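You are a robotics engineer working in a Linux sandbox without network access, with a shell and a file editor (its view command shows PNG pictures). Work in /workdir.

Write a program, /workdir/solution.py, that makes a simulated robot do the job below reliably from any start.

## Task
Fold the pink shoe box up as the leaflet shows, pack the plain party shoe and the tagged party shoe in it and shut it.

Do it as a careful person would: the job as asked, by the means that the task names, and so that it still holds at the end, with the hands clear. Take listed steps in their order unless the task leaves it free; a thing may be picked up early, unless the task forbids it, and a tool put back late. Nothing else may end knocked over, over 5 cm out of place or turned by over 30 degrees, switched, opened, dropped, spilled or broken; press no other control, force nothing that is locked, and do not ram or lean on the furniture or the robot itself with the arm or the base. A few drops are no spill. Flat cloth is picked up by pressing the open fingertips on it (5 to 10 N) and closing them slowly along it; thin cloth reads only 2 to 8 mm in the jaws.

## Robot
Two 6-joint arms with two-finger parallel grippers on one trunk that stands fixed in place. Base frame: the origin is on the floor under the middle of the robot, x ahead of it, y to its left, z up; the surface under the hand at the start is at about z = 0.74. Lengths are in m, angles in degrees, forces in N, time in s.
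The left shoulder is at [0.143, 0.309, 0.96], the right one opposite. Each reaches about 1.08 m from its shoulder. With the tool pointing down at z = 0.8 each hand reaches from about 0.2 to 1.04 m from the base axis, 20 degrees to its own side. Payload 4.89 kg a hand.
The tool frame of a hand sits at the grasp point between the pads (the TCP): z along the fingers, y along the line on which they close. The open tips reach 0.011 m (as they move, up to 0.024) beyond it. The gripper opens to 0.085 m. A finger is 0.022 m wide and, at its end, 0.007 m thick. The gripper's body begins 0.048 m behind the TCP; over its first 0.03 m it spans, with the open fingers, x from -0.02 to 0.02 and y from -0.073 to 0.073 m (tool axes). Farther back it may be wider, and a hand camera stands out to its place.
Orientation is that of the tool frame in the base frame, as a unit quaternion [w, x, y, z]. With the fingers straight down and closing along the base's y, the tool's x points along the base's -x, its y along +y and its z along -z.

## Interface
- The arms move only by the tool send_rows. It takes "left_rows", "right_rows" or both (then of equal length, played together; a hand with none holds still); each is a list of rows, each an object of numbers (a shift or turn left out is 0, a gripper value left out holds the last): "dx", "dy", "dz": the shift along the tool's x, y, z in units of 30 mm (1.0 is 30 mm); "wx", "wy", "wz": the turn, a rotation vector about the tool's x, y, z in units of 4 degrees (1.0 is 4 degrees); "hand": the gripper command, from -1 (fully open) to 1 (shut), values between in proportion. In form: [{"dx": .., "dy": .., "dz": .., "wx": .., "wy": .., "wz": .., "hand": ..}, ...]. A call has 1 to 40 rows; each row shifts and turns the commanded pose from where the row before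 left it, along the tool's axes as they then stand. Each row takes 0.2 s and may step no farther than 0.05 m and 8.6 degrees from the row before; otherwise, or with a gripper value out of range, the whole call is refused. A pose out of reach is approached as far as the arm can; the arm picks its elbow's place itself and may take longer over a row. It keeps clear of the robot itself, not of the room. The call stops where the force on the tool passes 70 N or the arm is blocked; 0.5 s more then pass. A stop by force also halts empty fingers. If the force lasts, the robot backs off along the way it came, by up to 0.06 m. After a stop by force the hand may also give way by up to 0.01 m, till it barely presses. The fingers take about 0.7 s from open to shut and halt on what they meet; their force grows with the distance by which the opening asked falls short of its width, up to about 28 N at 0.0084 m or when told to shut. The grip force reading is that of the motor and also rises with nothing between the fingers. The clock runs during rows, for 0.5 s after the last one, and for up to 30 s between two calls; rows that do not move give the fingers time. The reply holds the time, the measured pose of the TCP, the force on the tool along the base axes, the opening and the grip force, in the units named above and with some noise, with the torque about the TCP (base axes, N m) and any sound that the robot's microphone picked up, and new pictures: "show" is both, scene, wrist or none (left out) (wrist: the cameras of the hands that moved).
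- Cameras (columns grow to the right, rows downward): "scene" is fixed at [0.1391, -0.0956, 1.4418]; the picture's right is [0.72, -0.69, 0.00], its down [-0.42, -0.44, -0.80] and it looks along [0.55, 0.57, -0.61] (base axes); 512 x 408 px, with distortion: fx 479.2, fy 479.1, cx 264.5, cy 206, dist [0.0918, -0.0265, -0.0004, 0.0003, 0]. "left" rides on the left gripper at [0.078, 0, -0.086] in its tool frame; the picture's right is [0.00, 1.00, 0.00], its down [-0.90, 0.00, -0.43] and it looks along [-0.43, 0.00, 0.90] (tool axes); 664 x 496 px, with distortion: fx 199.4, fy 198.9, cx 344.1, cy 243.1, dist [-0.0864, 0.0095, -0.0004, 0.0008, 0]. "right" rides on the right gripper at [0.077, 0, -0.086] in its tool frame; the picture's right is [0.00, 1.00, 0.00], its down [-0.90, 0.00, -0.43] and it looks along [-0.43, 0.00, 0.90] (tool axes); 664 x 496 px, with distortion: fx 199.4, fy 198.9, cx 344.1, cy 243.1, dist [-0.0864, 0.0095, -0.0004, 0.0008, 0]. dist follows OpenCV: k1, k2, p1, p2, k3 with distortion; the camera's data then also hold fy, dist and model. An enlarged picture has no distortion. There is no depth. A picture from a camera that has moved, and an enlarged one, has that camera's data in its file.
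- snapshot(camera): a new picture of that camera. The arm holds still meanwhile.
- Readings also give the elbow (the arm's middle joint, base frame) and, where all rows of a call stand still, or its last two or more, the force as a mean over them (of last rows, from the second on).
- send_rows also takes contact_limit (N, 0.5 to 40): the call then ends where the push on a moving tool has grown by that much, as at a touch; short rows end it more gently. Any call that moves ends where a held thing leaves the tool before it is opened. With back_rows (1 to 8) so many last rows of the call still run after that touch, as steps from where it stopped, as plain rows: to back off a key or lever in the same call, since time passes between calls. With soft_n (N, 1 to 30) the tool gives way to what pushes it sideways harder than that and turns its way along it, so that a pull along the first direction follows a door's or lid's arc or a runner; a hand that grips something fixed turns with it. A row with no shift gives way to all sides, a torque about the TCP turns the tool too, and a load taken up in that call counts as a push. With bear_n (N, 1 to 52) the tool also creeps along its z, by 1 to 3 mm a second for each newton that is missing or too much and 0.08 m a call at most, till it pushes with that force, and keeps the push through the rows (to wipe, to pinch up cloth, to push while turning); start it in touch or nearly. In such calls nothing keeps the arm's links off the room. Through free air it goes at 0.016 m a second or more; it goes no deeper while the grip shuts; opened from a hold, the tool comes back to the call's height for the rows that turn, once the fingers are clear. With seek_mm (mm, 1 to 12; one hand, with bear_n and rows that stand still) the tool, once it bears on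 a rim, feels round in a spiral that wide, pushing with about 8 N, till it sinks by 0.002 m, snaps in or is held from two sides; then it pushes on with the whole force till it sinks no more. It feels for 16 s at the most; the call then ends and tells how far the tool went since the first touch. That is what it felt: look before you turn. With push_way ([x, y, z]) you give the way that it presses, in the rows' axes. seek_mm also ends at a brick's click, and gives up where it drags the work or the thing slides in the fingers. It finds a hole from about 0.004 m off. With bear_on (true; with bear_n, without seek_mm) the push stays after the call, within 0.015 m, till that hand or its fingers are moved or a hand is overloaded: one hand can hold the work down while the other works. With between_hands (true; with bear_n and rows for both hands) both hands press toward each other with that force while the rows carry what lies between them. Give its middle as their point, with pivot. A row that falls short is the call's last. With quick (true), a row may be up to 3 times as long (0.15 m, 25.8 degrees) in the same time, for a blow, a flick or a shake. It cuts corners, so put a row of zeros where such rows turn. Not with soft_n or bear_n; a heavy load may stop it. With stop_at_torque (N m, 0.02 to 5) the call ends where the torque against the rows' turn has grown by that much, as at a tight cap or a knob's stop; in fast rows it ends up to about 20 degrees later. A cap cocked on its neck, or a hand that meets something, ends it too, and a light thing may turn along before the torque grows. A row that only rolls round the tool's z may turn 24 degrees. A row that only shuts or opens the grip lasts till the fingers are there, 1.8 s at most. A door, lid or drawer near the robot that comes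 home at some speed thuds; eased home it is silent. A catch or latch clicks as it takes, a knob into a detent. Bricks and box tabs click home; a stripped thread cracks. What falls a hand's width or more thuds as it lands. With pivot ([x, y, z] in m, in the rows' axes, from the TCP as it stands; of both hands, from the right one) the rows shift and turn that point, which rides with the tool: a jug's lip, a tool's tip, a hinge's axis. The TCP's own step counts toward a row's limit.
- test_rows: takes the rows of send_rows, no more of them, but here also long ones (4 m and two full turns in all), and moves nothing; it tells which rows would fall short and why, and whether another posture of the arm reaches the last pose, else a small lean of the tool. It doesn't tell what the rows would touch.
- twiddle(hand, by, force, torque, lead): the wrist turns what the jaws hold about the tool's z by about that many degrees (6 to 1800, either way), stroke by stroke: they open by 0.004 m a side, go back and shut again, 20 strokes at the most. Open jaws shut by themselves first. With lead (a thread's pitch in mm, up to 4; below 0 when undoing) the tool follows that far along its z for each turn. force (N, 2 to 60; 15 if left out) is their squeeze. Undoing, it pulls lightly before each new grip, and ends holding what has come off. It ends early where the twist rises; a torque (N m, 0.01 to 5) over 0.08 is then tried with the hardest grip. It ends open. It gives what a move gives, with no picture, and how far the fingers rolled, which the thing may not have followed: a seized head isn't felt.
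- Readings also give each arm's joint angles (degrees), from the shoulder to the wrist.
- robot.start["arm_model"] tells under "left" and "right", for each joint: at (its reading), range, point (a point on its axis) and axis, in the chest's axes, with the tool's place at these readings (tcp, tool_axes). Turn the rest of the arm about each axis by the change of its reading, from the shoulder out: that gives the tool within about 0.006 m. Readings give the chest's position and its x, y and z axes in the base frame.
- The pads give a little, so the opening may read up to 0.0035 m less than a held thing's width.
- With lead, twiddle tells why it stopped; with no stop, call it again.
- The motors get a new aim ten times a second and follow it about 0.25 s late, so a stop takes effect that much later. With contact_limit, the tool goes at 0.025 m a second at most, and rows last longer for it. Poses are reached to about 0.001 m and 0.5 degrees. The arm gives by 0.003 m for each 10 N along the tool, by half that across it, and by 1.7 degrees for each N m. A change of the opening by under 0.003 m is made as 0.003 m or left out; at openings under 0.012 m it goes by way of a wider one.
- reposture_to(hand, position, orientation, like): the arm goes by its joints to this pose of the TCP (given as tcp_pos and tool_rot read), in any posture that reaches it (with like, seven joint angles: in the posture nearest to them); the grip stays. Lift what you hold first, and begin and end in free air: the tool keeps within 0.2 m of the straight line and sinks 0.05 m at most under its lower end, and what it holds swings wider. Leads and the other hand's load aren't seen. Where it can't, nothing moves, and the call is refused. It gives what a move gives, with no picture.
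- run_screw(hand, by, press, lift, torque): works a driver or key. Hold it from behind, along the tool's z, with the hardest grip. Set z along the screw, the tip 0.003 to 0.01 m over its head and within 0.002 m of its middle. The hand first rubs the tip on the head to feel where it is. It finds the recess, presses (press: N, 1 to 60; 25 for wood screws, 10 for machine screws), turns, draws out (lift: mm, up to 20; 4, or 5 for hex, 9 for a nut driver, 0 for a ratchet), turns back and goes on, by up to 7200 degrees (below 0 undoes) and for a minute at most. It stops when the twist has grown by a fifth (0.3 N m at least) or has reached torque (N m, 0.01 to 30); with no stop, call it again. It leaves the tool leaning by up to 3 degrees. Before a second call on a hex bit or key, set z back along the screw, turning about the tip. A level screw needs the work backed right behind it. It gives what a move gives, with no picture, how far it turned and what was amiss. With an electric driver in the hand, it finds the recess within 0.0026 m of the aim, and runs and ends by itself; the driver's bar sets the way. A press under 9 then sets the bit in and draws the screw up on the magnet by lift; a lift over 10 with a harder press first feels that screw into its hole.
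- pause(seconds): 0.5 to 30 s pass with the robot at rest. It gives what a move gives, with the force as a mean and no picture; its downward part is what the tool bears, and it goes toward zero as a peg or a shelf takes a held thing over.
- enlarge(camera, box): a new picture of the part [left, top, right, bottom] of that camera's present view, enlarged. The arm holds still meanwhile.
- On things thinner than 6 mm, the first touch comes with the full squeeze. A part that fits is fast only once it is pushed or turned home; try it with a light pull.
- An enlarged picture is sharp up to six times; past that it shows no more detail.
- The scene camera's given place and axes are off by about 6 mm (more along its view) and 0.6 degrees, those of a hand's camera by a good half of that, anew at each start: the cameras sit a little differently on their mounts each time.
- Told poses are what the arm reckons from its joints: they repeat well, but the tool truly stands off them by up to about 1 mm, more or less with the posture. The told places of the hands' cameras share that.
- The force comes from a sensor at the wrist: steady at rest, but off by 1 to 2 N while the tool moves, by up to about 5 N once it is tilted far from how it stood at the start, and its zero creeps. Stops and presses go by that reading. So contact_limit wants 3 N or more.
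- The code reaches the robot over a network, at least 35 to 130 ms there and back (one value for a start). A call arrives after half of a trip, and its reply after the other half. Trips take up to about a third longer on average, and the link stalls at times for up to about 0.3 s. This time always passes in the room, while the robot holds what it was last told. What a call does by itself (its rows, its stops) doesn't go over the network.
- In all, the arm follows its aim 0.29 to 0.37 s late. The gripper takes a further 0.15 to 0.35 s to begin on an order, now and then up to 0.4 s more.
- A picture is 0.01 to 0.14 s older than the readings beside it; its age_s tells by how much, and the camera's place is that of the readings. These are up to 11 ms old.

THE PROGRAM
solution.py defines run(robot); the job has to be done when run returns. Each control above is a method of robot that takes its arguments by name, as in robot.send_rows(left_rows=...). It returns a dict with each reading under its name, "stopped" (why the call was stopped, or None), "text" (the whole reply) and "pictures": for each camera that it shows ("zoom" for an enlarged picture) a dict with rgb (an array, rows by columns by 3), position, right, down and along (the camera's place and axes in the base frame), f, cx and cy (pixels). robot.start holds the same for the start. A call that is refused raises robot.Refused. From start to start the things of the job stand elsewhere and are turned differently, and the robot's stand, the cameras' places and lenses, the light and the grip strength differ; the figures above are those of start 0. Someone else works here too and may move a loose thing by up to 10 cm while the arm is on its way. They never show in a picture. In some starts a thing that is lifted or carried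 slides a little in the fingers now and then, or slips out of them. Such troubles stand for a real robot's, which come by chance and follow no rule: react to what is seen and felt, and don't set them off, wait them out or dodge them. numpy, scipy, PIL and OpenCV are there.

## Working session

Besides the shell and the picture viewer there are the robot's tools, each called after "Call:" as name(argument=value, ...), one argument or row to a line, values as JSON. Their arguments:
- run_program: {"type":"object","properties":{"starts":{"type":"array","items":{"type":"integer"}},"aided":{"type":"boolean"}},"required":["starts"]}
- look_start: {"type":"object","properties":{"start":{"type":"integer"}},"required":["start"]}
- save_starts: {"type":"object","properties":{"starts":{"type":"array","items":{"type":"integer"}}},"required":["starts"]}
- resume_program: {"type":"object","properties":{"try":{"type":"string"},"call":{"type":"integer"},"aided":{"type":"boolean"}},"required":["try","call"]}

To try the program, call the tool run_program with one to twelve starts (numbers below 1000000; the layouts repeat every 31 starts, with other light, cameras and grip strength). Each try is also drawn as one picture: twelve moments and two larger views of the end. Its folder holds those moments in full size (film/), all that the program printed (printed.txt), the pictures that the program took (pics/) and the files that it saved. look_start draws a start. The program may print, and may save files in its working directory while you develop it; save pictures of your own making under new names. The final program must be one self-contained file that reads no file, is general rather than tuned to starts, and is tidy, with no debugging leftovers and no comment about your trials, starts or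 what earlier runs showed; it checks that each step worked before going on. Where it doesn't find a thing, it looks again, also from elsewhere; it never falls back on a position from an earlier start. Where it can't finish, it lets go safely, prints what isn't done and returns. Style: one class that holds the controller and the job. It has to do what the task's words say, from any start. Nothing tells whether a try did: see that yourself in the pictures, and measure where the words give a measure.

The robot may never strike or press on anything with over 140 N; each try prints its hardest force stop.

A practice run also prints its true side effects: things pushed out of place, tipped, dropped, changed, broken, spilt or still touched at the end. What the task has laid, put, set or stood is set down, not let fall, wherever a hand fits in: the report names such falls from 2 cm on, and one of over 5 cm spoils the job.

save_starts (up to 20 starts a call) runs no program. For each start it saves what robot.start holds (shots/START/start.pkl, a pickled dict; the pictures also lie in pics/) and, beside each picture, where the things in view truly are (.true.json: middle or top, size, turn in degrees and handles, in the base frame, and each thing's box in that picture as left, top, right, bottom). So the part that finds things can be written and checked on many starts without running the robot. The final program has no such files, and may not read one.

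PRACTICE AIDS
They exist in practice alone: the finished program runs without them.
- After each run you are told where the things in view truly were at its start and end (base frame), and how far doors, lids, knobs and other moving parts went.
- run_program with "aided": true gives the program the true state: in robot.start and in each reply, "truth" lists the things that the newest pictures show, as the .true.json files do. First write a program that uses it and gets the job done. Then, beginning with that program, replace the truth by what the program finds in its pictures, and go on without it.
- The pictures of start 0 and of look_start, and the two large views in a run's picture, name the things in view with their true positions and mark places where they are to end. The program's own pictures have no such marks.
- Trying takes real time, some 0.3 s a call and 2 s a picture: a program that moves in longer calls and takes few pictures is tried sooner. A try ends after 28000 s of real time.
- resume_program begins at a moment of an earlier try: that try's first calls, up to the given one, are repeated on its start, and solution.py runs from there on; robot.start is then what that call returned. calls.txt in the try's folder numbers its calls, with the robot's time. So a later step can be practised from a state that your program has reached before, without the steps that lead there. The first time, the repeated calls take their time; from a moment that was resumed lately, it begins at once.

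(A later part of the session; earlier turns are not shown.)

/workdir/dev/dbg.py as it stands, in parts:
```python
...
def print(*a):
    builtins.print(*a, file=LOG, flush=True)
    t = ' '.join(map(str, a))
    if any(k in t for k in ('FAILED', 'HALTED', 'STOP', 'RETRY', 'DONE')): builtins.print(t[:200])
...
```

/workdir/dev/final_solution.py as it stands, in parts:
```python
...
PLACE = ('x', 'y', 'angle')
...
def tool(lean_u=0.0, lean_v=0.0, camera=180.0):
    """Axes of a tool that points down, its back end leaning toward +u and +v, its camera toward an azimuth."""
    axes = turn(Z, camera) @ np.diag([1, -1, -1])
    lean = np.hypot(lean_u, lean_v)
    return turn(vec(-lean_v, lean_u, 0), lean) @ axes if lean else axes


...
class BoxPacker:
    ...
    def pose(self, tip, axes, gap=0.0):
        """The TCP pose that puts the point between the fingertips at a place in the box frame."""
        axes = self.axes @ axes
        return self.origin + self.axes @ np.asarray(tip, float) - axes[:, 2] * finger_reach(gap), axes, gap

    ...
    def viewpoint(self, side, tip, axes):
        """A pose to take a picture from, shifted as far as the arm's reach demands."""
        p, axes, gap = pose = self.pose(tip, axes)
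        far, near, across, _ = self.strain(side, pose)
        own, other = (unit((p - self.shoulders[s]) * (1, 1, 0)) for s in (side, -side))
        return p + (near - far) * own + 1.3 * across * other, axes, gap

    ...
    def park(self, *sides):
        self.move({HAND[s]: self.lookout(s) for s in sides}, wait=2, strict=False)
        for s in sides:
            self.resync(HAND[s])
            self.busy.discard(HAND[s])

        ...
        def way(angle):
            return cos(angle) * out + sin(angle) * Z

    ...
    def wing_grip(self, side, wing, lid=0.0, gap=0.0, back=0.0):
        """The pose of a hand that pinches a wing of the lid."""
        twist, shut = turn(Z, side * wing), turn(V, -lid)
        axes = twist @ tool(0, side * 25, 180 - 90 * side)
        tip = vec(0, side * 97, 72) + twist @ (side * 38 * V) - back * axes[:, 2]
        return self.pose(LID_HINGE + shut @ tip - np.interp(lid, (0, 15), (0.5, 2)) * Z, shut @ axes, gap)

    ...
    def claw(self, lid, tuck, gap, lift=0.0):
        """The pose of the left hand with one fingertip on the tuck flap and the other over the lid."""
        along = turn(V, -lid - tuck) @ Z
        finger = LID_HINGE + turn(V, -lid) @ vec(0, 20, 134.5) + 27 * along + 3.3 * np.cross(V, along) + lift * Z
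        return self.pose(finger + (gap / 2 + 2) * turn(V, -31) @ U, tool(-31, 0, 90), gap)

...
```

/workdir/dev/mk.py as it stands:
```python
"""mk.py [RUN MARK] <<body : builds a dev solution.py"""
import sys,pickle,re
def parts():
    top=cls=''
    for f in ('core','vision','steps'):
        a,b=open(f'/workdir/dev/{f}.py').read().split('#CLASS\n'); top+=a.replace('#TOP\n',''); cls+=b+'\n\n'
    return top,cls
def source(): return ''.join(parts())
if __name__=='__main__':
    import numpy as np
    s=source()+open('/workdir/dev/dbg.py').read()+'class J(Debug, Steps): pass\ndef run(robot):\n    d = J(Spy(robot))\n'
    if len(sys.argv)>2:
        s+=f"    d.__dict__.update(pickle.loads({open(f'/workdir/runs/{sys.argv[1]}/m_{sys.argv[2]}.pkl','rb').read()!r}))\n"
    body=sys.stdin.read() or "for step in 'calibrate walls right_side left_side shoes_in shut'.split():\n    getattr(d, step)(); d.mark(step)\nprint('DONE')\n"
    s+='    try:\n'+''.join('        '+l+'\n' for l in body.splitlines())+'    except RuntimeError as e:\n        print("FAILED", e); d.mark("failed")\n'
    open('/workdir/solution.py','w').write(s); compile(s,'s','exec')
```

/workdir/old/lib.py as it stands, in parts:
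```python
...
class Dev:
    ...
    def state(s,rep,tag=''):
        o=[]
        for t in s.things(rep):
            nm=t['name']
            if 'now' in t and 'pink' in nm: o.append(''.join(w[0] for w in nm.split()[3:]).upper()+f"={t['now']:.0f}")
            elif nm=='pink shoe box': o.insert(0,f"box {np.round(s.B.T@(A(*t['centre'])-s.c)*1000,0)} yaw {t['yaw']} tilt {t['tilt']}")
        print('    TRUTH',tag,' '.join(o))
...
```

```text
truly, parts that move: pink shoe box right lid wing turns from 90 (shut) to 0 (open) degrees: 0 at the start, -0.5 to 93.9 on the way, 88 at the end; pink shoe box right back ear turns from 90 (shut) to 0 (open) degrees: 0 at the start, -68.1 to 154 on the way, 89.6 at the end; pink shoe box left front ear turns from 90 (shut) to 0 (open) degrees: -0 at the start, -52.2 to 158.2 on the way, 89.6 at the end; pink shoe box left outer wall turns from 90 (shut) to 0 (open) degrees: 0 at the start, -0.1 to 90.6 on the way, 89.6 at the end; pink shoe box left wall top turns from 90 (shut) to 0 (open) degrees: 0 at the start, -0.7 to 91.2 on the way, 86.5 at the end; pink shoe box right inner wall turns from 90 (shut) to 0 (open) degrees: 0 at the start, 0 to 128.9 on the way, 94.2 at the end; pink shoe box left inner wall turns from 90 (shut) to 0 (open) degrees: 0 at the start, 0 to 133 on the way, 93.9 at the end; pink shoe box right wall top turns from 90 (shut) to 0 (open) degrees: 0 at the start, 0 to 91 on the way, 86.1 at the end
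The box is folded, packed and shut.

start 460: the program ran to its end; ended at 770 s after 330 calls; force stops 0; side effects: none; picture: runs/125_start460/film.png
truly, at the start (base frame, m): pink shoe box middle [0.691, 0.025, 0.741], turned -169.0 degrees; plain party shoe middle [0.985, 0.082, 0.76], turned -78.0 degrees; pink shoe box inside top [0.692, 0.021, 0.743], turned -169.0 degrees; tagged party shoe middle [0.621, -0.328, 0.76], turned -58.0 degrees; pink shoe box front wall middle [0.673, 0.124, 0.741], turned to 0.0 degrees (shut 90.0, open 0.0); pink shoe box left front ear middle [0.807, 0.148, 0.741], turned to -0.0 degrees (shut 90.0, open 0.0); pink shoe box right lid wing middle [0.61, -0.195, 0.741], turned to 0.0 degrees (shut 90.0, open 0.0); pink shoe box right front ear middle [0.539, 0.098, 0.741], turned to -0.0 degrees (shut 90.0, open 0.0); pink shoe box right back ear middle [0.576, -0.097, 0.741], turned to 0.0 degrees (shut 90.0, open 0.0); pink shoe box left outer wall middle [0.829, 0.051, 0.741], turned to 0.0 degrees (shut 90.0, open 0.0); pink shoe box left wall top middle [0.863, 0.058, 0.741], turned to 0.0 degrees (shut 90.0, open 0.0); pink shoe box right outer wall middle [0.554, -0.001, 0.741], turned to 0.0 degrees (shut 90.0, open 0.0); pink shoe box right inner wall middle [0.486, -0.013, 0.741], turned to 0.0 degrees (shut 90.0, open 0.0); pink shoe box left inner wall middle [0.897, 0.064, 0.741], turned to 0.0 degrees (shut 90.0, open 0.0); pink shoe box right wall top middle [0.52, -0.007, 0.741], turned to 0.0 degrees (shut 90.0, open 0.0); pink shoe box lid middle [0.728, -0.171, 0.741], turned to -0.0 degrees (shut 90.0, open 0.0)
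truly, at the end (base frame, m): pink shoe box middle [0.625, -0.03, 0.741], turned -112.0 degrees; pink shoe box right wall top middle [0.585, -0.127, 0.805], turned to 88.7 degrees (shut 90.0, open 0.0); pink shoe box left wall top middle [0.665, 0.068, 0.805], turned to 87.5 degrees (shut 90.0, open 0.0); pink shoe box right lid wing middle [0.587, -0.12, 0.78], turned to 87.9 degrees (shut 90.0, open 0.0); pink shoe box left lid wing middle [0.661, 0.062, 0.78], turned to 87.9 degrees (shut 90.0, open 0.0); pink shoe box right outer wall middle [0.584, -0.13, 0.773], turned to 89.6 degrees (shut 90.0, open 0.0); pink shoe box right inner wall middle [0.587, -0.124, 0.774], turned to 91.7 degrees (shut 90.0, open 0.0); pink shoe box left outer wall middle [0.666, 0.071, 0.773], turned to 89.6 degrees (shut 90.0, open 0.0); pink shoe box left inner wall middle [0.663, 0.065, 0.774], turned to 92.9 degrees (shut 90.0, open 0.0); pink shoe box lid middle [0.625, -0.03, 0.803], turned to 89.9 degrees (shut 90.0, open 0.0); pink shoe box tuck flap middle [0.563, -0.005, 0.774], turned to 89.8 degrees (shut 90.0, open 0.0); pink shoe box front wall middle [0.561, -0.003, 0.773], turned to 89.1 degrees (shut 90.0, open 0.0); steel shank middle [0.557, -0.524, 0.779], turned 135.0 degrees; leather sole middle [0.473, -0.552, 0.782], turned 135.0 degrees
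truly, parts that move: pink shoe box front wall turns from 90 (shut) to 0 (open) degrees: 0 at the start, 0 to 153.6 on the way, 89.1 at the end; pink shoe box left front ear turns from 90 (shut) to 0 (open) degrees: -0 at the start, -54.3 to 158.4 on the way, 89.6 at the end; pink shoe box right lid wing turns from 90 (shut) to 0 (open) degrees: 0 at the start, -0.7 to 94.4 on the way, 87.9 at the end; pink shoe box right front ear turns from 90 (shut) to 0 (open) degrees: -0 at the start, -54.3 to 157.4 on the way, 89.6 at the end; pink shoe box right back ear turns from 90 (shut) to 0 (open) degrees: 0 at the start, -63.8 to 153.6 on the way, 89.6 at the end; pink shoe box left outer wall turns from 90 (shut) to 0 (open) degrees: 0 at the start, -0.1 to 90.5 on the way, 89.6 at the end; pink shoe box left wall top turns from 90 (shut) to 0 (open) degrees: 0 at the start, -0.7 to 91.9 on the way, 87.5 at the end; pink shoe box right outer wall turns from 90 (shut) to 0 (open) degrees: 0 at the start, -0.1 to 90.5 on the way, 89.6 at the end
The box is folded, packed and shut.

start 461: the program ran to its end; ended at 766 s after 340 calls; force stops 0; side effects: none; picture: runs/125_start461/film.png
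truly, at the start (base frame, m): pink shoe box middle [0.696, 0.103, 0.741], turned -147.0 degrees; plain party shoe middle [0.988, 0.101, 0.76], turned -72.0 degrees; pink shoe box inside top [0.698, 0.099, 0.743], turned -147.0 degrees; tagged party shoe middle [0.662, -0.257, 0.76], turned -12.0 degrees; pink shoe box front wall middle [0.642, 0.187, 0.741], turned to 0.0 degrees (shut 90.0, open 0.0); pink shoe box right front ear middle [0.528, 0.113, 0.741], turned to -0.0 degrees (shut 90.0, open 0.0); pink shoe box right lid wing middle [0.703, -0.132, 0.741], turned to 0.0 degrees (shut 90.0, open 0.0); pink shoe box left front ear middle [0.757, 0.26, 0.741], turned to -0.0 degrees (shut 90.0, open 0.0); pink shoe box right back ear middle [0.635, -0.054, 0.741], turned to 0.0 degrees (shut 90.0, open 0.0); pink shoe box right outer wall middle [0.578, 0.027, 0.741], turned to 0.0 degrees (shut 90.0, open 0.0); pink shoe box right wall top middle [0.549, 0.008, 0.741], turned to 0.0 degrees (shut 90.0, open 0.0); pink shoe box right inner wall middle [0.52, -0.01, 0.741], turned to 0.0 degrees (shut 90.0, open 0.0); pink shoe box left outer wall middle [0.814, 0.178, 0.741], turned to 0.0 degrees (shut 90.0, open 0.0); pink shoe box left wall top middle [0.843, 0.197, 0.741], turned to 0.0 degrees (shut 90.0, open 0.0); pink shoe box back wall middle [0.75, 0.018, 0.741], turned to -0.0 degrees (shut 90.0, open 0.0); pink shoe box lid middle [0.804, -0.065, 0.741], turned to -0.0 degrees (shut 90.0, open 0.0)
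truly, at the end (base frame, m): pink shoe box right wall top middle [0.567, -0.121, 0.805], turned to 88.5 degrees (shut 90.0, open 0.0); pink shoe box left wall top middle [0.65, 0.072, 0.805], turned to 87.4 degrees (shut 90.0, open 0.0); pink shoe box right lid wing middle [0.569, -0.114, 0.779], turned to 88.5 degrees (shut 90.0, open 0.0); pink shoe box left lid wing middle [0.647, 0.066, 0.779], turned to 87.9 degrees (shut 90.0, open 0.0); pink shoe box right outer wall middle [0.566, -0.124, 0.773], turned to 89.6 degrees (shut 90.0, open 0.0); pink shoe box right inner wall middle [0.569, -0.118, 0.774], turned to 91.3 degrees (shut 90.0, open 0.0); pink shoe box left outer wall middle [0.652, 0.075, 0.773], turned to 89.6 degrees (shut 90.0, open 0.0); pink shoe box left inner wall middle [0.649, 0.069, 0.774], turned to 93.0 degrees (shut 90.0, open 0.0); pink shoe box lid middle [0.609, -0.024, 0.803], turned to 90.2 degrees (shut 90.0, open 0.0); pink shoe box tuck flap middle [0.548, 0.002, 0.773], turned to 89.4 degrees (shut 90.0, open 0.0); pink shoe box front wall middle [0.545, 0.003, 0.773], turned to 89.2 degrees (shut 90.0, open 0.0); pink shoe box back wall middle [0.672, -0.051, 0.773], turned to 91.1 degrees (shut 90.0, open 0.0); steel shank middle [0.557, -0.454, 0.779], turned 135.0 degrees; leather sole middle [0.473, -0.481, 0.782], turned 135.0 degrees; sole rest middle [0.491, -0.463, 0.77], turned 135.0 degrees
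truly, parts that move: pink shoe box front wall turns from 90 (shut) to 0 (open) degrees: 0 at the start, 0 to 152.6 on the way, 89.2 at the end; pink shoe box right front ear turns from 90 (shut) to 0 (open) degrees: -0 at the start, -50.6 to 157.5 on the way, 89.6 at the end; pink shoe box right lid wing turns from 90 (shut) to 0 (open) degrees: 0 at the start, -0.2 to 95.1 on the way, 88.5 at the end; pink shoe box left front ear turns from 90 (shut) to 0 (open) degrees: -0 at the start, -50.6 to 159.2 on the way, 89.6 at the end; pink shoe box right back ear turns from 90 (shut) to 0 (open) degrees: 0 at the start, -62.8 to 154.2 on the way, 89.6 at the end; pink shoe box right outer wall turns from 90 (shut) to 0 (open) degrees: 0 at the start, -0.1 to 90.5 on the way, 89.6 at the end; pink shoe box right wall top turns from 90 (shut) to 0 (open) degrees: 0 at the start, 0 to 92.5 on the way, 88.5 at the end; pink shoe box right inner wall turns from 90 (shut) to 0 (open) degrees: 0 at the start, 0 to 125.5 on the way, 91.3 at the end
The box is folded, packed and shut.

start 462: the program ran to its end; ended at 846 s after 409 calls; force stops 2, the hardest at 70 N; side effects: none; picture: runs/125_start462/film.png
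truly, at the start (base frame, m): pink shoe box middle [0.398, 0.392, 0.741], turned -93.0 degrees; plain party shoe middle [0.572, 0.662, 0.76], turned 1.0 degrees; pink shoe box inside top [0.402, 0.392, 0.743], turned -93.0 degrees; tagged party shoe middle [0.589, 0.097, 0.76], turned 9.0 degrees; steel shank middle [0.665, -0.077, 0.779], turned 180.0 degrees; leather sole middle [0.625, -0.155, 0.782], turned 180.0 degrees; sole rest middle [0.625, -0.13, 0.77], turned -180.0 degrees; pink shoe box left inner wall middle [0.41, 0.601, 0.741], turned to 0.0 degrees (shut 90.0, open 0.0); unsoled court shoe middle [0.625, -0.279, 0.83], turned -180.0 degrees; pink shoe box left wall top middle [0.408, 0.567, 0.741], turned to 0.0 degrees (shut 90.0, open 0.0); pink shoe box right inner wall middle [0.386, 0.183, 0.741], turned to 0.0 degrees (shut 90.0, open 0.0); pink shoe box right back ear middle [0.489, 0.25, 0.741], turned to 0.0 degrees (shut 90.0, open 0.0); pink shoe box right lid wing middle [0.592, 0.26, 0.741], turned to 0.0 degrees (shut 90.0, open 0.0); pink shoe box left front ear middle [0.307, 0.534, 0.741], turned to -0.0 degrees (shut 90.0, open 0.0); pink shoe box right wall top middle [0.388, 0.217, 0.741], turned to 0.0 degrees (shut 90.0, open 0.0); pink shoe box left outer wall middle [0.406, 0.532, 0.741], turned to 0.0 degrees (shut 90.0, open 0.0)
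truly, at the end (base frame, m): pink shoe box right wall top middle [0.56, 0.05, 0.805], turned to 89.4 degrees (shut 90.0, open 0.0); pink shoe box left wall top middle [0.679, 0.224, 0.805], turned to 87.2 degrees (shut 90.0, open 0.0); pink shoe box right lid wing middle [0.564, 0.057, 0.779], turned to 87.9 degrees (shut 90.0, open 0.0); pink shoe box right outer wall middle [0.558, 0.048, 0.773], turned to 89.6 degrees (shut 90.0, open 0.0); pink shoe box left lid wing middle [0.674, 0.218, 0.779], turned to 87.9 degrees (shut 90.0, open 0.0); pink shoe box right inner wall middle [0.562, 0.053, 0.774], turned to 91.0 degrees (shut 90.0, open 0.0); pink shoe box left outer wall middle [0.681, 0.226, 0.773], turned to 89.6 degrees (shut 90.0, open 0.0); pink shoe box left inner wall middle [0.677, 0.221, 0.774], turned to 93.2 degrees (shut 90.0, open 0.0); leaflet middle [0.837, 0.415, 0.873], turned -89.0 degrees; pink shoe box lid middle [0.62, 0.137, 0.802], turned to 90.6 degrees (shut 90.0, open 0.0); leather sole middle [0.625, -0.155, 0.782], turned 180.0 degrees; steel shank middle [0.665, -0.077, 0.779], turned 180.0 degrees; pink shoe box front wall middle [0.563, 0.176, 0.773], turned to 89.2 degrees (shut 90.0, open 0.0); pink shoe box tuck flap middle [0.565, 0.175, 0.772], turned to 89.0 degrees (shut 90.0, open 0.0); pink shoe box back wall middle [0.676, 0.098, 0.773], turned to 91.2 degrees (shut 90.0, open 0.0); sole rest middle [0.625, -0.13, 0.77], turned -180.0 degrees
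truly, parts that move: pink shoe box left inner wall turns from 90 (shut) to 0 (open) degrees: 0 at the start, 0 to 132.2 on the way, 93.2 at the end; pink shoe box left wall top turns from 90 (shut) to 0 (open) degrees: 0 at the start, -0.8 to 92.2 on the way, 87.2 at the end; pink shoe box right inner wall turns from 90 (shut) to 0 (open) degrees: 0 at the start, -0.1 to 124.8 on the way, 91 at the end; pink shoe box right back ear turns from 90 (shut) to 0 (open) degrees: 0 at the start, -61.6 to 155.2 on the way, 89.6 at the end; pink shoe box right lid wing turns from 90 (shut) to 0 (open) degrees: 0 at the start, 0 to 94.2 on the way, 87.9 at the end; pink shoe box left front ear turns from 90 (shut) to 0 (open) degrees: -0 at the start, -18.5 to 158 on the way, 89.6 at the end; pink shoe box right wall top turns from 90 (shut) to 0 (open) degrees: 0 at the start, 0 to 93.9 on the way, 89.4 at the end; pink shoe box left outer wall turns from 90 (shut) to 0 (open) degrees: 0 at the start, -0.1 to 90.6 on the way, 89.6 at the end
The box is folded, packed and shut.

start 463: the program ran to its end; ended at 754 s after 329 calls; force stops 0; side effects: none; picture: runs/125_start463/film.png
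truly, at the start (base frame, m): pink shoe box middle [0.727, -0.081, 0.741], turned -125.0 degrees; plain party shoe middle [0.982, 0.027, 0.76], turned -74.0 degrees; pink shoe box inside top [0.73, -0.083, 0.743], turned -125.0 degrees; tagged party shoe middle [0.55, -0.35, 0.76], turned -29.0 degrees; pink shoe box front wall middle [0.645, -0.023, 0.741], turned to 0.0 degrees (shut 90.0, open 0.0); pink shoe box right inner wall middle [0.606, -0.251, 0.741], turned to 0.0 degrees (shut 90.0, open 0.0); steel shank middle [0.557, -0.595, 0.779], turned 135.0 degrees; pink shoe box left front ear middle [0.725, 0.088, 0.741], turned to -0.0 degrees (shut 90.0, open 0.0); pink shoe box right wall top middle [0.626, -0.223, 0.741], turned to 0.0 degrees (shut 90.0, open 0.0); leather sole middle [0.473, -0.623, 0.782], turned 135.0 degrees; pink shoe box right back ear middle [0.729, -0.249, 0.741], turned to 0.0 degrees (shut 90.0, open 0.0); pink shoe box right outer wall middle [0.646, -0.195, 0.741], turned to 0.0 degrees (shut 90.0, open 0.0); sole rest middle [0.491, -0.605, 0.77], turned 135.0 degrees; pink shoe box right front ear middle [0.567, -0.134, 0.741], turned to -0.0 degrees (shut 90.0, open 0.0); pink shoe box right lid wing middle [0.821, -0.296, 0.741], turned to 0.0 degrees (shut 90.0, open 0.0); pink shoe box left outer wall middle [0.808, 0.033, 0.741], turned to 0.0 degrees (shut 90.0, open 0.0)
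truly, at the end (base frame, m): pink shoe box middle [0.678, -0.051, 0.741], turned -112.0 degrees; pink shoe box right wall top middle [0.639, -0.148, 0.805], turned to 88.9 degrees (shut 90.0, open 0.0); pink shoe box left wall top middle [0.718, 0.047, 0.805], turned to 85.4 degrees (shut 90.0, open 0.0); pink shoe box right lid wing middle [0.641, -0.141, 0.779], turned to 87.9 degrees (shut 90.0, open 0.0); pink shoe box left lid wing middle [0.715, 0.04, 0.779], turned to 87.9 degrees (shut 90.0, open 0.0); pink shoe box right outer wall middle [0.637, -0.151, 0.773], turned to 89.6 degrees (shut 90.0, open 0.0); pink shoe box right inner wall middle [0.64, -0.145, 0.774], turned to 91.5 degrees (shut 90.0, open 0.0); pink shoe box left outer wall middle [0.719, 0.05, 0.773], turned to 89.6 degrees (shut 90.0, open 0.0); pink shoe box left inner wall middle [0.717, 0.044, 0.774], turned to 95.0 degrees (shut 90.0, open 0.0); pink shoe box lid middle [0.679, -0.051, 0.802], turned to 90.7 degrees (shut 90.0, open 0.0); pink shoe box front wall middle [0.614, -0.024, 0.773], turned to 89.2 degrees (shut 90.0, open 0.0); pink shoe box tuck flap middle [0.617, -0.026, 0.772], turned to 88.9 degrees (shut 90.0, open 0.0)
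truly, parts that move: pink shoe box front wall turns from 90 (shut) to 0 (open) degrees: 0 at the start, 0 to 150.3 on the way, 89.2 at the end; pink shoe box right inner wall turns from 90 (shut) to 0 (open) degrees: 0 at the start, 0 to 125.2 on the way, 91.5 at the end; pink shoe box left front ear turns from 90 (shut) to 0 (open) degrees: -0 at the start, -42.1 to 159.2 on the way, 89.6 at the end; pink shoe box right wall top turns from 90 (shut) to 0 (open) degrees: 0 at the start, 0 to 93.6 on the way, 88.9 at the end; pink shoe box right back ear turns from 90 (shut) to 0 (open) degrees: 0 at the start, -60.9 to 155 on the way, 89.6 at the end; pink shoe box right outer wall turns from 90 (shut) to 0 (open) degrees: 0 at the start, -0.1 to 90.7 on the way, 89.6 at the end; pink shoe box right front ear turns from 90 (shut) to 0 (open) degrees: -0 at the start, -42.1 to 156.2 on the way, 89.6 at the end; pink shoe box right lid wing turns from 90 (shut) to 0 (open) degrees: 0 at the start, 0 to 94.5 on the way, 87.9 at the end
The box is folded, packed and shut.

start 464: the program ran to its end; ended at 883 s after 419 calls; force stops 1, the hardest at 71 N; side effects: none; picture: runs/125_start464/film.png
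truly, at the start (base frame, m): pink shoe box middle [0.356, 0.371, 0.741], turned -72.0 degrees; plain party shoe middle [0.579, 0.602, 0.76], turned -15.0 degrees; pink shoe box inside top [0.36, 0.373, 0.743], turned -72.0 degrees; tagged party shoe middle [0.536, 0.09, 0.76], turned 16.0 degrees; pink shoe box left lid wing middle [0.509, 0.55, 0.741], turned to 0.0 degrees (shut 90.0, open 0.0); pink shoe box left back ear middle [0.407, 0.532, 0.741], turned to 0.0 degrees (shut 90.0, open 0.0); pink shoe box lid middle [0.545, 0.435, 0.741], turned to 0.0 degrees (shut 90.0, open 0.0); pink shoe box back wall middle [0.451, 0.403, 0.741], turned to -0.0 degrees (shut 90.0, open 0.0); pink shoe box right inner wall middle [0.422, 0.173, 0.741], turned to 0.0 degrees (shut 90.0, open 0.0); pink shoe box left outer wall middle [0.311, 0.504, 0.741], turned to 0.0 degrees (shut 90.0, open 0.0); pink shoe box right wall top middle [0.411, 0.206, 0.741], turned to 0.0 degrees (shut 90.0, open 0.0); pink shoe box left wall top middle [0.3, 0.537, 0.741], turned to 0.0 degrees (shut 90.0, open 0.0); pink shoe box tuck flap middle [0.635, 0.465, 0.741], turned to -0.0 degrees (shut 90.0, open 0.0); steel shank middle [0.665, -0.077, 0.779], turned 180.0 degrees; leather sole middle [0.625, -0.155, 0.782], turned 180.0 degrees; pink shoe box left inner wall middle [0.289, 0.57, 0.741], turned to 0.0 degrees (shut 90.0, open 0.0)
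truly, at the end (base frame, m): pink shoe box right wall top middle [0.555, 0.05, 0.805], turned to 86.0 degrees (shut 90.0, open 0.0); pink shoe box left wall top middle [0.675, 0.223, 0.805], turned to 87.5 degrees (shut 90.0, open 0.0); pink shoe box right lid wing middle [0.559, 0.057, 0.78], turned to 88.8 degrees (shut 90.0, open 0.0); pink shoe box left lid wing middle [0.67, 0.218, 0.78], turned to 87.9 degrees (shut 90.0, open 0.0); pink shoe box right outer wall middle [0.554, 0.047, 0.773], turned to 89.6 degrees (shut 90.0, open 0.0); pink shoe box right inner wall middle [0.558, 0.053, 0.774], turned to 93.5 degrees (shut 90.0, open 0.0); pink shoe box left outer wall middle [0.677, 0.226, 0.773], turned to 89.6 degrees (shut 90.0, open 0.0); pink shoe box left inner wall middle [0.673, 0.22, 0.774], turned to 92.9 degrees (shut 90.0, open 0.0); pink shoe box lid middle [0.616, 0.136, 0.803], turned to 90.0 degrees (shut 90.0, open 0.0); leaflet middle [0.851, 0.417, 0.873], turned -91.0 degrees; leather sole middle [0.625, -0.155, 0.782], turned 180.0 degrees; steel shank middle [0.665, -0.077, 0.779], turned 180.0 degrees; pink shoe box tuck flap middle [0.561, 0.174, 0.774], turned to 89.7 degrees (shut 90.0, open 0.0); pink shoe box front wall middle [0.558, 0.176, 0.773], turned to 89.2 degrees (shut 90.0, open 0.0); pink shoe box back wall middle [0.672, 0.098, 0.773], turned to 91.1 degrees (shut 90.0, open 0.0); sole rest middle [0.625, -0.13, 0.77], turned -180.0 degrees
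truly, parts that move: pink shoe box left lid wing turns from 90 (shut) to 0 (open) degrees: 0 at the start, -0.2 to 94.2 on the way, 87.9 at the end; pink shoe box left back ear turns from 90 (shut) to 0 (open) degrees: 0 at the start, -55 to 159.6 on the way, 89.6 at the end; pink shoe box lid turns from 90 (shut) to 0 (open) degrees: 0 at the start, -0.7 to 90 on the way, 90 at the end; pink shoe box back wall turns from 90 (shut) to 0 (open) degrees: -0 at the start, -0.4 to 155.1 on the way, 91.1 at the end; pink shoe box right inner wall turns from 90 (shut) to 0 (open) degrees: 0 at the start, 0 to 123.7 on the way, 93.5 at the end; pink shoe box left outer wall turns from 90 (shut) to 0 (open) degrees: 0 at the start, 0 to 90.6 on the way, 89.6 at the end; pink shoe box right wall top turns from 90 (shut) to 0 (open) degrees: 0 at the start, 0 to 90.2 on the way, 86 at the end; pink shoe box left wall top turns from 90 (shut) to 0 (open) degrees: 0 at the start, -0.8 to 92.4 on the way, 87.5 at the end
The box is folded, packed and shut.

start 465: the program ran to its end; ended at 760 s after 359 calls; force stops 1, the hardest at 70 N; side effects: none; picture: runs/125_start465/film.png
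truly, at the start (base frame, m): pink shoe box middle [0.549, 0.478, 0.741], turned -88.0 degrees; plain party shoe middle [0.742, 0.73, 0.76], turned 25.0 degrees; pink shoe box inside top [0.553, 0.478, 0.743], turned -88.0 degrees; tagged party shoe middle [0.647, 0.184, 0.76], turned 17.0 degrees; leather sole middle [0.775, -0.055, 0.782], turned 180.0 degrees; pink shoe box left front ear middle [0.444, 0.61, 0.741], turned to -0.0 degrees (shut 90.0, open 0.0); pink shoe box left wall top middle [0.542, 0.652, 0.741], turned to 0.0 degrees (shut 90.0, open 0.0); pink shoe box left outer wall middle [0.543, 0.618, 0.741], turned to 0.0 degrees (shut 90.0, open 0.0); pink shoe box left inner wall middle [0.541, 0.687, 0.741], turned to 0.0 degrees (shut 90.0, open 0.0); sole rest middle [0.775, -0.03, 0.77], turned -180.0 degrees; steel shank middle [0.815, 0.023, 0.779], turned 180.0 degrees; unsoled court shoe middle [0.775, -0.179, 0.83], turned -180.0 degrees; pink shoe box right inner wall middle [0.557, 0.269, 0.741], turned to 0.0 degrees (shut 90.0, open 0.0); pink shoe box front wall middle [0.448, 0.474, 0.741], turned to 0.0 degrees (shut 90.0, open 0.0); pink shoe box left back ear middle [0.643, 0.617, 0.741], turned to 0.0 degrees (shut 90.0, open 0.0); pink shoe box right wall top middle [0.555, 0.303, 0.741], turned to 0.0 degrees (shut 90.0, open 0.0)
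truly, at the end (base frame, m): pink shoe box middle [0.652, 0.234, 0.741], turned -115.0 degrees; plain party shoe middle [0.686, 0.227, 0.763], turned -107.0 degrees; pink shoe box inside top [0.656, 0.232, 0.743], turned -115.0 degrees; tagged party shoe middle [0.619, 0.254, 0.763], turned 63.0 degrees; pink shoe box right lid wing middle [0.628, 0.128, 0.861], turned to 67.6 degrees (shut 90.0, open 0.0); pink shoe box tuck flap middle [0.647, 0.237, 0.943], turned to 42.3 degrees (shut 90.0, open 0.0); pink shoe box left lid wing middle [0.722, 0.325, 0.862], turned to 52.3 degrees (shut 90.0, open 0.0); pink shoe box right wall top middle [0.608, 0.139, 0.805], turned to 87.5 degrees (shut 90.0, open 0.0); pink shoe box lid middle [0.692, 0.216, 0.867], turned to 20.1 degrees (shut 90.0, open 0.0); pink shoe box left wall top middle [0.696, 0.33, 0.805], turned to 89.5 degrees (shut 90.0, open 0.0); pink shoe box right outer wall middle [0.607, 0.136, 0.773], turned to 89.5 degrees (shut 90.0, open 0.0); pink shoe box right inner wall middle [0.61, 0.142, 0.774], turned to 91.8 degrees (shut 90.0, open 0.0); pink shoe box left outer wall middle [0.698, 0.333, 0.773], turned to 89.6 degrees (shut 90.0, open 0.0); pink shoe box left inner wall middle [0.695, 0.326, 0.774], turned to 89.9 degrees (shut 90.0, open 0.0); pink shoe box front wall middle [0.59, 0.263, 0.773], turned to 90.1 degrees (shut 90.0, open 0.0); pink shoe box back wall middle [0.715, 0.205, 0.773], turned to 91.1 degrees (shut 90.0, open 0.0)
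truly, parts that move: pink shoe box left front ear turns from 90 (shut) to 0 (open) degrees: -0 at the start, -38.5 to 158.7 on the way, 89.6 at the end; pink shoe box left wall top turns from 90 (shut) to 0 (open) degrees: 0 at the start, -0.6 to 91.5 on the way, 89.5 at the end; pink shoe box left outer wall turns from 90 (shut) to 0 (open) degrees: 0 at the start, -0.1 to 90.6 on the way, 89.6 at the end; pink shoe box left inner wall turns from 90 (shut) to 0 (open) degrees: 0 at the start, 0 to 130.4 on the way, 89.9 at the end; pink shoe box right inner wall turns from 90 (shut) to 0 (open) degrees: 0 at the start, 0 to 125.2 on the way, 91.8 at the end; pink shoe box front wall turns from 90 (shut) to 0 (open) degrees: 0 at the start, 0 to 149.4 on the way, 90.1 at the end; pink shoe box left back ear turns from 90 (shut) to 0 (open) degrees: 0 at the start, -62.5 to 157.2 on the way, 89.6 at the end; pink shoe box right wall top turns from 90 (shut) to 0 (open) degrees: 0 at the start, 0 to 89.9 on the way, 87.5 at the end
The box is folded, packed and shut.

start 466: the program ran to its end; ended at 792 s after 344 calls; force stops 0; side effects: none; picture: runs/125_start466/film.png
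truly, at the start (base frame, m): pink shoe box middle [0.676, -0.088, 0.741], turned -108.0 degrees; plain party shoe middle [1.01, -0.06, 0.76], turned -57.0 degrees; pink shoe box inside top [0.68, -0.089, 0.743], turned -108.0 degrees; tagged party shoe middle [0.654, -0.376, 0.76], turned -24.0 degrees; pink shoe box left front ear middle [0.625, 0.073, 0.741], turned to -0.0 degrees (shut 90.0, open 0.0); pink shoe box left outer wall middle [0.72, 0.045, 0.741], turned to 0.0 degrees (shut 90.0, open 0.0); pink shoe box left wall top middle [0.732, 0.078, 0.741], turned to 0.0 degrees (shut 90.0, open 0.0); pink shoe box left inner wall middle [0.742, 0.111, 0.741], turned to 0.0 degrees (shut 90.0, open 0.0); pink shoe box front wall middle [0.581, -0.056, 0.741], turned to 0.0 degrees (shut 90.0, open 0.0); steel shank middle [0.557, -0.595, 0.779], turned 135.0 degrees; pink shoe box right inner wall middle [0.61, -0.286, 0.741], turned to 0.0 degrees (shut 90.0, open 0.0); pink shoe box left back ear middle [0.813, 0.01, 0.741], turned to 0.0 degrees (shut 90.0, open 0.0); pink shoe box right wall top middle [0.621, -0.254, 0.741], turned to 0.0 degrees (shut 90.0, open 0.0); pink shoe box right back ear middle [0.727, -0.248, 0.741], turned to 0.0 degrees (shut 90.0, open 0.0); pink shoe box back wall middle [0.772, -0.12, 0.741], turned to -0.0 degrees (shut 90.0, open 0.0); pink shoe box right outer wall middle [0.632, -0.221, 0.741], turned to 0.0 degrees (shut 90.0, open 0.0)
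truly, at the end (base frame, m): pink shoe box right wall top middle [0.622, -0.157, 0.805], turned to 85.4 degrees (shut 90.0, open 0.0); pink shoe box left wall top middle [0.703, 0.036, 0.805], turned to 86.3 degrees (shut 90.0, open 0.0); pink shoe box right lid wing middle [0.623, -0.15, 0.78], turned to 88.9 degrees (shut 90.0, open 0.0); pink shoe box left lid wing middle [0.699, 0.03, 0.78], turned to 87.9 degrees (shut 90.0, open 0.0); pink shoe box right outer wall middle [0.62, -0.16, 0.773], turned to 89.6 degrees (shut 90.0, open 0.0); pink shoe box right inner wall middle [0.623, -0.154, 0.774], turned to 94.0 degrees (shut 90.0, open 0.0); pink shoe box left outer wall middle [0.705, 0.039, 0.773], turned to 89.6 degrees (shut 90.0, open 0.0); pink shoe box left inner wall middle [0.702, 0.033, 0.774], turned to 94.1 degrees (shut 90.0, open 0.0); pink shoe box lid middle [0.663, -0.061, 0.803], turned to 89.8 degrees (shut 90.0, open 0.0); pink shoe box tuck flap middle [0.601, -0.035, 0.774], turned to 89.9 degrees (shut 90.0, open 0.0); pink shoe box front wall middle [0.599, -0.033, 0.773], turned to 89.2 degrees (shut 90.0, open 0.0); pink shoe box back wall middle [0.725, -0.087, 0.773], turned to 91.2 degrees (shut 90.0, open 0.0)
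truly, parts that move: pink shoe box left front ear turns from 90 (shut) to 0 (open) degrees: -0 at the start, -47.3 to 159.7 on the way, 89.6 at the end; pink shoe box left outer wall turns from 90 (shut) to 0 (open) degrees: 0 at the start, 0 to 90.5 on the way, 89.6 at the end; pink shoe box left wall top turns from 90 (shut) to 0 (open) degrees: 0 at the start, -0.7 to 90.5 on the way, 86.3 at the end; pink shoe box left inner wall turns from 90 (shut) to 0 (open) degrees: 0 at the start, 0 to 133.1 on the way, 94.1 at the end; pink shoe box front wall turns from 90 (shut) to 0 (open) degrees: 0 at the start, 0 to 151.7 on the way, 89.2 at the end; pink shoe box right inner wall turns from 90 (shut) to 0 (open) degrees: 0 at the start, 0 to 125.2 on the way, 94 at the end; pink shoe box left back ear turns from 90 (shut) to 0 (open) degrees: 0 at the start, -59.9 to 157.7 on the way, 89.6 at the end; pink shoe box right wall top turns from 90 (shut) to 0 (open) degrees: 0 at the start, 0 to 89.3 on the way, 85.4 at the end
The box is folded, packed and shut.

start 467: the program ran to its end; ended at 726 s after 326 calls; force stops 0; side effects: none; picture: runs/125_start467/film.png
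truly, at the start (base frame, m): pink shoe box middle [0.627, -0.085, 0.741], turned -129.0 degrees; plain party shoe middle [0.966, -0.06, 0.76], turned -65.0 degrees; pink shoe box inside top [0.63, -0.087, 0.743], turned -129.0 degrees; tagged party shoe middle [0.564, -0.384, 0.76], turned -53.0 degrees; pink shoe box right lid wing middle [0.706, -0.306, 0.741], turned to 0.0 degrees (shut 90.0, open 0.0); pink shoe box right back ear middle [0.618, -0.253, 0.741], turned to 0.0 degrees (shut 90.0, open 0.0); pink shoe box right inner wall middle [0.494, -0.246, 0.741], turned to 0.0 degrees (shut 90.0, open 0.0); pink shoe box left front ear middle [0.637, 0.083, 0.741], turned to -0.0 degrees (shut 90.0, open 0.0); pink shoe box right wall top middle [0.516, -0.22, 0.741], turned to 0.0 degrees (shut 90.0, open 0.0); leaflet middle [0.93, -0.395, 0.873], turned -137.0 degrees; pink shoe box right outer wall middle [0.538, -0.193, 0.741], turned to 0.0 degrees (shut 90.0, open 0.0); pink shoe box lid middle [0.781, -0.212, 0.741], turned to -0.0 degrees (shut 90.0, open 0.0); steel shank middle [0.486, -0.595, 0.779], turned 135.0 degrees; pink shoe box front wall middle [0.55, -0.021, 0.741], turned to 0.0 degrees (shut 90.0, open 0.0); pink shoe box tuck flap middle [0.855, -0.272, 0.741], turned to -0.0 degrees (shut 90.0, open 0.0); pink shoe box back wall middle [0.705, -0.149, 0.741], turned to -0.0 degrees (shut 90.0, open 0.0)
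truly, at the end (base frame, m): pink shoe box right wall top middle [0.567, -0.146, 0.805], turned to 85.4 degrees (shut 90.0, open 0.0); pink shoe box left wall top middle [0.649, 0.048, 0.805], turned to 86.4 degrees (shut 90.0, open 0.0); pink shoe box right lid wing middle [0.569, -0.138, 0.779], turned to 88.6 degrees (shut 90.0, open 0.0); pink shoe box left lid wing middle [0.645, 0.042, 0.779], turned to 87.9 degrees (shut 90.0, open 0.0); pink shoe box right outer wall middle [0.565, -0.149, 0.773], turned to 89.6 degrees (shut 90.0, open 0.0); pink shoe box right inner wall middle [0.568, -0.142, 0.774], turned to 94.3 degrees (shut 90.0, open 0.0); pink shoe box left outer wall middle [0.65, 0.051, 0.773], turned to 89.6 degrees (shut 90.0, open 0.0); pink shoe box left inner wall middle [0.648, 0.045, 0.774], turned to 94.0 degrees (shut 90.0, open 0.0); pink shoe box lid middle [0.608, -0.049, 0.803], turned to 90.1 degrees (shut 90.0, open 0.0); pink shoe box tuck flap middle [0.547, -0.023, 0.773], turned to 89.5 degrees (shut 90.0, open 0.0); pink shoe box front wall middle [0.544, -0.022, 0.773], turned to 89.1 degrees (shut 90.0, open 0.0); pink shoe box back wall middle [0.671, -0.076, 0.773], turned to 91.2 degrees (shut 90.0, open 0.0)
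truly, parts that move: pink shoe box right lid wing turns from 90 (shut) to 0 (open) degrees: 0 at the start, -0.5 to 94.3 on the way, 88.6 at the end; pink shoe box right back ear turns from 90 (shut) to 0 (open) degrees: 0 at the start, -62.3 to 155.1 on the way, 89.6 at the end; pink shoe box right inner wall turns from 90 (shut) to 0 (open) degrees: 0 at the start, 0 to 125.4 on the way, 94.3 at the end; pink shoe box left front ear turns from 90 (shut) to 0 (open) degrees: -0 at the start, -45.4 to 161.9 on the way, 89.6 at the end; pink shoe box right wall top turns from 90 (shut) to 0 (open) degrees: 0 at the start, 0 to 89.3 on the way, 85.4 at the end; pink shoe box right outer wall turns from 90 (shut) to 0 (open) degrees: 0 at the start, 0 to 90.8 on the way, 89.6 at the end; pink shoe box lid turns from 90 (shut) to 0 (open) degrees: -0 at the start, -4.2 to 90.1 on the way, 90.1 at the end; pink shoe box front wall turns from 90 (shut) to 0 (open) degrees: 0 at the start, 0 to 151.2 on the way, 89.1 at the end
The box is folded, packed and shut.

start 485: the program ran to its end; ended at 855 s after 395 calls; force stops 0; side effects: none; picture: runs/125_start485/film.png
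truly, at the start (base frame, m): pink shoe box middle [0.372, 0.426, 0.741], turned -67.0 degrees; plain party shoe middle [0.619, 0.697, 0.76], turned 2.0 degrees; pink shoe box inside top [0.375, 0.427, 0.743], turned -67.0 degrees; tagged party shoe middle [0.578, 0.189, 0.76], turned 2.0 degrees; pink shoe box back wall middle [0.464, 0.465, 0.741], turned to -0.0 degrees (shut 90.0, open 0.0); leather sole middle [0.625, -0.105, 0.782], turned 180.0 degrees; pink shoe box left back ear middle [0.41, 0.59, 0.741], turned to 0.0 degrees (shut 90.0, open 0.0); pink shoe box right inner wall middle [0.454, 0.233, 0.741], turned to 0.0 degrees (shut 90.0, open 0.0); steel shank middle [0.665, -0.027, 0.779], turned 180.0 degrees; pink shoe box left outer wall middle [0.317, 0.555, 0.741], turned to 0.0 degrees (shut 90.0, open 0.0); pink shoe box lid middle [0.555, 0.504, 0.741], turned to -0.0 degrees (shut 90.0, open 0.0); sole rest middle [0.625, -0.08, 0.77], turned -180.0 degrees; pink shoe box left wall top middle [0.303, 0.587, 0.741], turned to 0.0 degrees (shut 90.0, open 0.0); pink shoe box left lid wing middle [0.51, 0.616, 0.741], turned to 0.0 degrees (shut 90.0, open 0.0); pink shoe box right wall top middle [0.44, 0.265, 0.741], turned to 0.0 degrees (shut 90.0, open 0.0); pink shoe box front wall middle [0.28, 0.386, 0.741], turned to 0.0 degrees (shut 90.0, open 0.0)
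truly, at the end (base frame, m): pink shoe box middle [0.622, 0.189, 0.741], turned -119.0 degrees; plain party shoe middle [0.653, 0.176, 0.763], turned -112.0 degrees; pink shoe box inside top [0.626, 0.188, 0.743], turned -119.0 degrees; tagged party shoe middle [0.591, 0.212, 0.763], turned 60.0 degrees; pink shoe box right lid wing middle [0.591, 0.085, 0.861], turned to 66.6 degrees (shut 90.0, open 0.0); pink shoe box tuck flap middle [0.617, 0.192, 0.943], turned to 42.0 degrees (shut 90.0, open 0.0); pink shoe box left lid wing middle [0.698, 0.275, 0.862], turned to 52.2 degrees (shut 90.0, open 0.0); pink shoe box right wall top middle [0.572, 0.097, 0.805], turned to 87.6 degrees (shut 90.0, open 0.0); pink shoe box lid middle [0.66, 0.168, 0.867], turned to 20.2 degrees (shut 90.0, open 0.0); pink shoe box left wall top middle [0.673, 0.282, 0.804], turned to 91.5 degrees (shut 90.0, open 0.0); pink shoe box right outer wall middle [0.57, 0.094, 0.773], turned to 89.5 degrees (shut 90.0, open 0.0); pink shoe box left front ear middle [0.64, 0.3, 0.772], turned to 89.6 degrees (shut 90.0, open 0.0); pink shoe box right inner wall middle [0.573, 0.101, 0.774], turned to 91.7 degrees (shut 90.0, open 0.0); pink shoe box left outer wall middle [0.674, 0.285, 0.773], turned to 89.6 degrees (shut 90.0, open 0.0); pink shoe box left inner wall middle [0.671, 0.278, 0.773], turned to 87.9 degrees (shut 90.0, open 0.0); leather sole middle [0.625, -0.105, 0.782], turned 180.0 degrees
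truly, parts that move: pink shoe box back wall turns from 90 (shut) to 0 (open) degrees: -0 at the start, -0.4 to 155.4 on the way, 91 at the end; pink shoe box left back ear turns from 90 (shut) to 0 (open) degrees: 0 at the start, -55.9 to 156.6 on the way, 89.6 at the end; pink shoe box right inner wall turns from 90 (shut) to 0 (open) degrees: 0 at the start, 0 to 124.6 on the way, 91.7 at the end; pink shoe box left outer wall turns from 90 (shut) to 0 (open) degrees: 0 at the start, -0.1 to 90.6 on the way, 89.6 at the end; pink shoe box lid turns from 90 (shut) to 0 (open) degrees: -0 at the start, -1.2 to 44.2 on the way, 20.2 at the end; pink shoe box left wall top turns from 90 (shut) to 0 (open) degrees: 0 at the start, -0.8 to 93.5 on the way, 91.5 at the end; pink shoe box left lid wing turns from 90 (shut) to 0 (open) degrees: 0 at the start, -0.3 to 94.4 on the way, 52.2 at the end; pink shoe box right wall top turns from 90 (shut) to 0 (open) degrees: 0 at the start, 0 to 90 on the way, 87.6 at the end
The box is folded, packed and shut.
```

```bash
cd /workdir; for s in 458 465 485 462; do echo == $s; tail -42 runs/125_start$s/calls.txt | awk '{printf "%s:%.1f%s ", $1, $2-p, substr($4,1,2); p=$2}'; echo; done; cp solution.py /tmp/sol_v21.py; grep -h -B3 -A3 "other arm" runs/*/log.txt | grep -c HALTED
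```

```text
== 458
315:718.6se 316:0.1sn 317:0.2sn 318:3.1se 319:0.1sn 320:0.2sn 321:2.8se 322:1.6se 323:4.4se 324:12.6pa 325:2.4se 326:1.6se 327:1.2se 328:3.8se 329:0.1sn 330:0.2sn 331:3.1se 332:0.2sn 333:0.2sn 334:2.8se 335:1.7se 336:6.2se 337:4.6se 338:1.8se 339:1.8se 340:2.2se 341:0.1sn 342:3.4se 343:1.6se 344:1.6se 345:1.2se 346:1.7se 347:1.7se 348:1.0se 349:1.6se 350:1.0se 351:1.4se 352:3.5se 353:2.4se 354:0.2sn 355:0.1sn 356:3.0se 
== 465
318:679.0se 319:0.1sn 320:0.1sn 321:2.9se 322:0.1sn 323:0.2sn 324:2.6se 325:1.5se 326:4.3se 327:12.6pa 328:2.2se 329:1.5se 330:1.1se 331:3.4se 332:0.2sn 333:0.1sn 334:3.0se 335:0.1sn 336:0.1sn 337:2.7se 338:2.0se 339:6.1se 340:4.6se 341:2.3se 342:1.7se 343:2.0se 344:0.1sn 345:3.2se 346:1.5se 347:1.5se 348:1.7se 349:1.6se 350:1.4se 351:0.9se 352:1.5se 353:0.9se 354:0.8se 355:3.5se 356:2.3se 357:0.0sn 358:0.2sn 359:2.9se 
== 485
354:768.7se 355:0.1sn 356:0.2sn 357:3.0se 358:0.1sn 359:0.2sn 360:2.8se 361:1.6se 362:4.8se 363:12.5pa 364:2.5se 365:1.6se 366:1.1se 367:3.6se 368:0.1sn 369:0.2sn 370:3.1se 371:0.1sn 372:0.2sn 373:2.9se 374:2.2se 375:6.3se 376:4.6se 377:2.8se 378:1.9se 379:2.2se 380:0.1sn 381:3.3se 382:1.6se 383:1.6se 384:1.2se 385:1.6se 386:1.6se 387:1.0se 388:1.6se 389:1.0se 390:1.2se 391:3.6se 392:2.3se 393:0.1sn 394:0.2sn 395:3.1se 
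== 462
368:739.3sn 369:0.1sn 370:2.7se 371:1.4se 372:4.3se 373:12.6pa 374:2.2se 375:1.4se 376:1.1se 377:3.4se 378:0.1sn 379:0.1sn 380:3.0se 381:0.1sn 382:0.1sn 383:2.6se 384:1.5se 385:6.0se 386:4.5se 387:2.3se 388:1.6se 389:2.1se 390:0.0sn 391:3.3se 392:1.5se 393:1.4se 394:1.7se 395:6.8se 396:1.5se 397:2.6se 398:2.1se 399:2.0se 400:2.1se 401:1.8se 402:4.2se 403:2.9se 404:10.6pa 405:2.6se 406:3.1se 407:0.0sn 408:0.1sn 409:2.8se 
21
```

```bash
cd /workdir; cat > dev/probe2.txt <<'EOF'
def probe(names, left, right, show=False):
    rows, heads = d.rows({'left': left, 'right': right}, 200, 40)
    t = d.robot.test_rows(**{h + '_rows': r for h, r in rows.items()})['text']
    if show: print(len(heads), t[:900])
    out = []
    for m in re.finditer(r'(\w)\w+ hand would fall short: row ([\d, ]+).*?\(row (\d+): (.*?); short by ([\d.]+)', t):
        h, rs, r, w, s = m.groups()
        out.append(f"{h}:{','.join(dict.fromkeys(names[heads[int(x) - 1]] for x in rs.replace(',', ' ').split()))}:{'B' if 'body' in w else 'A' if 'other' in w else 'J' if 'joint' in w else w[:20]}{1000 * float(s):.0f}")
    return ' '.join(out) or 'ok'
def lid_probe(g, way, show=False):
    d.state.update(zip(PLACE, g))
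    W = lambda s, *a: d.wing_grip(s, *a)
    look = d.viewpoint(1, (-150, 120, 190), tool(-50, 8, 150)); claw = d.claw(45, 47, 50); hov = d.pose((-100, 50, 210), tool(-31, 0, 90), 50)
    steps = [('w0', W(1, 90, 0), W(-1, 90, 0)), ('w45', W(1, 90, 45), W(-1, 90, 45)), ('lb', W(1, 90, 45, 18, 75), W(-1, 90, 45)), ('look', look, W(-1, 90, 45)),
             ('hov', hov, W(-1, 90, 45)), ('claw', claw, W(-1, 90, 45))]
    steps += [(n, claw, p) for n, p in way()]
    return probe(*map(list, zip(*steps)), show)
def old():
    stop = tool(8, -10, min(330, 352 - d.state['angle']))
    return [(f'b{b}', d.wing_grip(-1, 90, 45, 18, b)) for b in (30, 45, 60, 75)] + [('r1', d.pose((-90, -200, 140), tool(-33, -18, 200))), ('r2', d.pose((20, -200, 150), tool(0, -8, 270))),
        *((f's{i}', d.pose(tip, stop)) for i, tip in enumerate(((115, -170, 110), (105, -10, 60), (80, -10, 38))))]
EOF
(cat dev/probe2.txt; cat <<'EOF'
d.state.update(x=620, y=150, angle=-28); d.park(1, -1)
print(lid_probe((618, 191, -30), old, True))
for tag, gs in (('OK', [(576,183,-33.5), (587,181,-33), (582,127,-36.4), (665,242,-21.3), (622,135,-34), (666,239,-23), (610,-25,-22), (690,-106,-22)]), ('FAIL', [(620,190,-30), (654,233,-25), (624,188,-29)])):
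    for g in gs: print(tag, g, lid_probe(g, old))
for y in (135, 190, 240):
    for a in (-22, -28, -34, -40):
        print(y, a, ' | '.join(f'{x} ' + lid_probe((x, y, a), old) for x in (580, 605, 630, 655)))
EOF
) | python3 dev/mk.py
```

```text
(no output)
```

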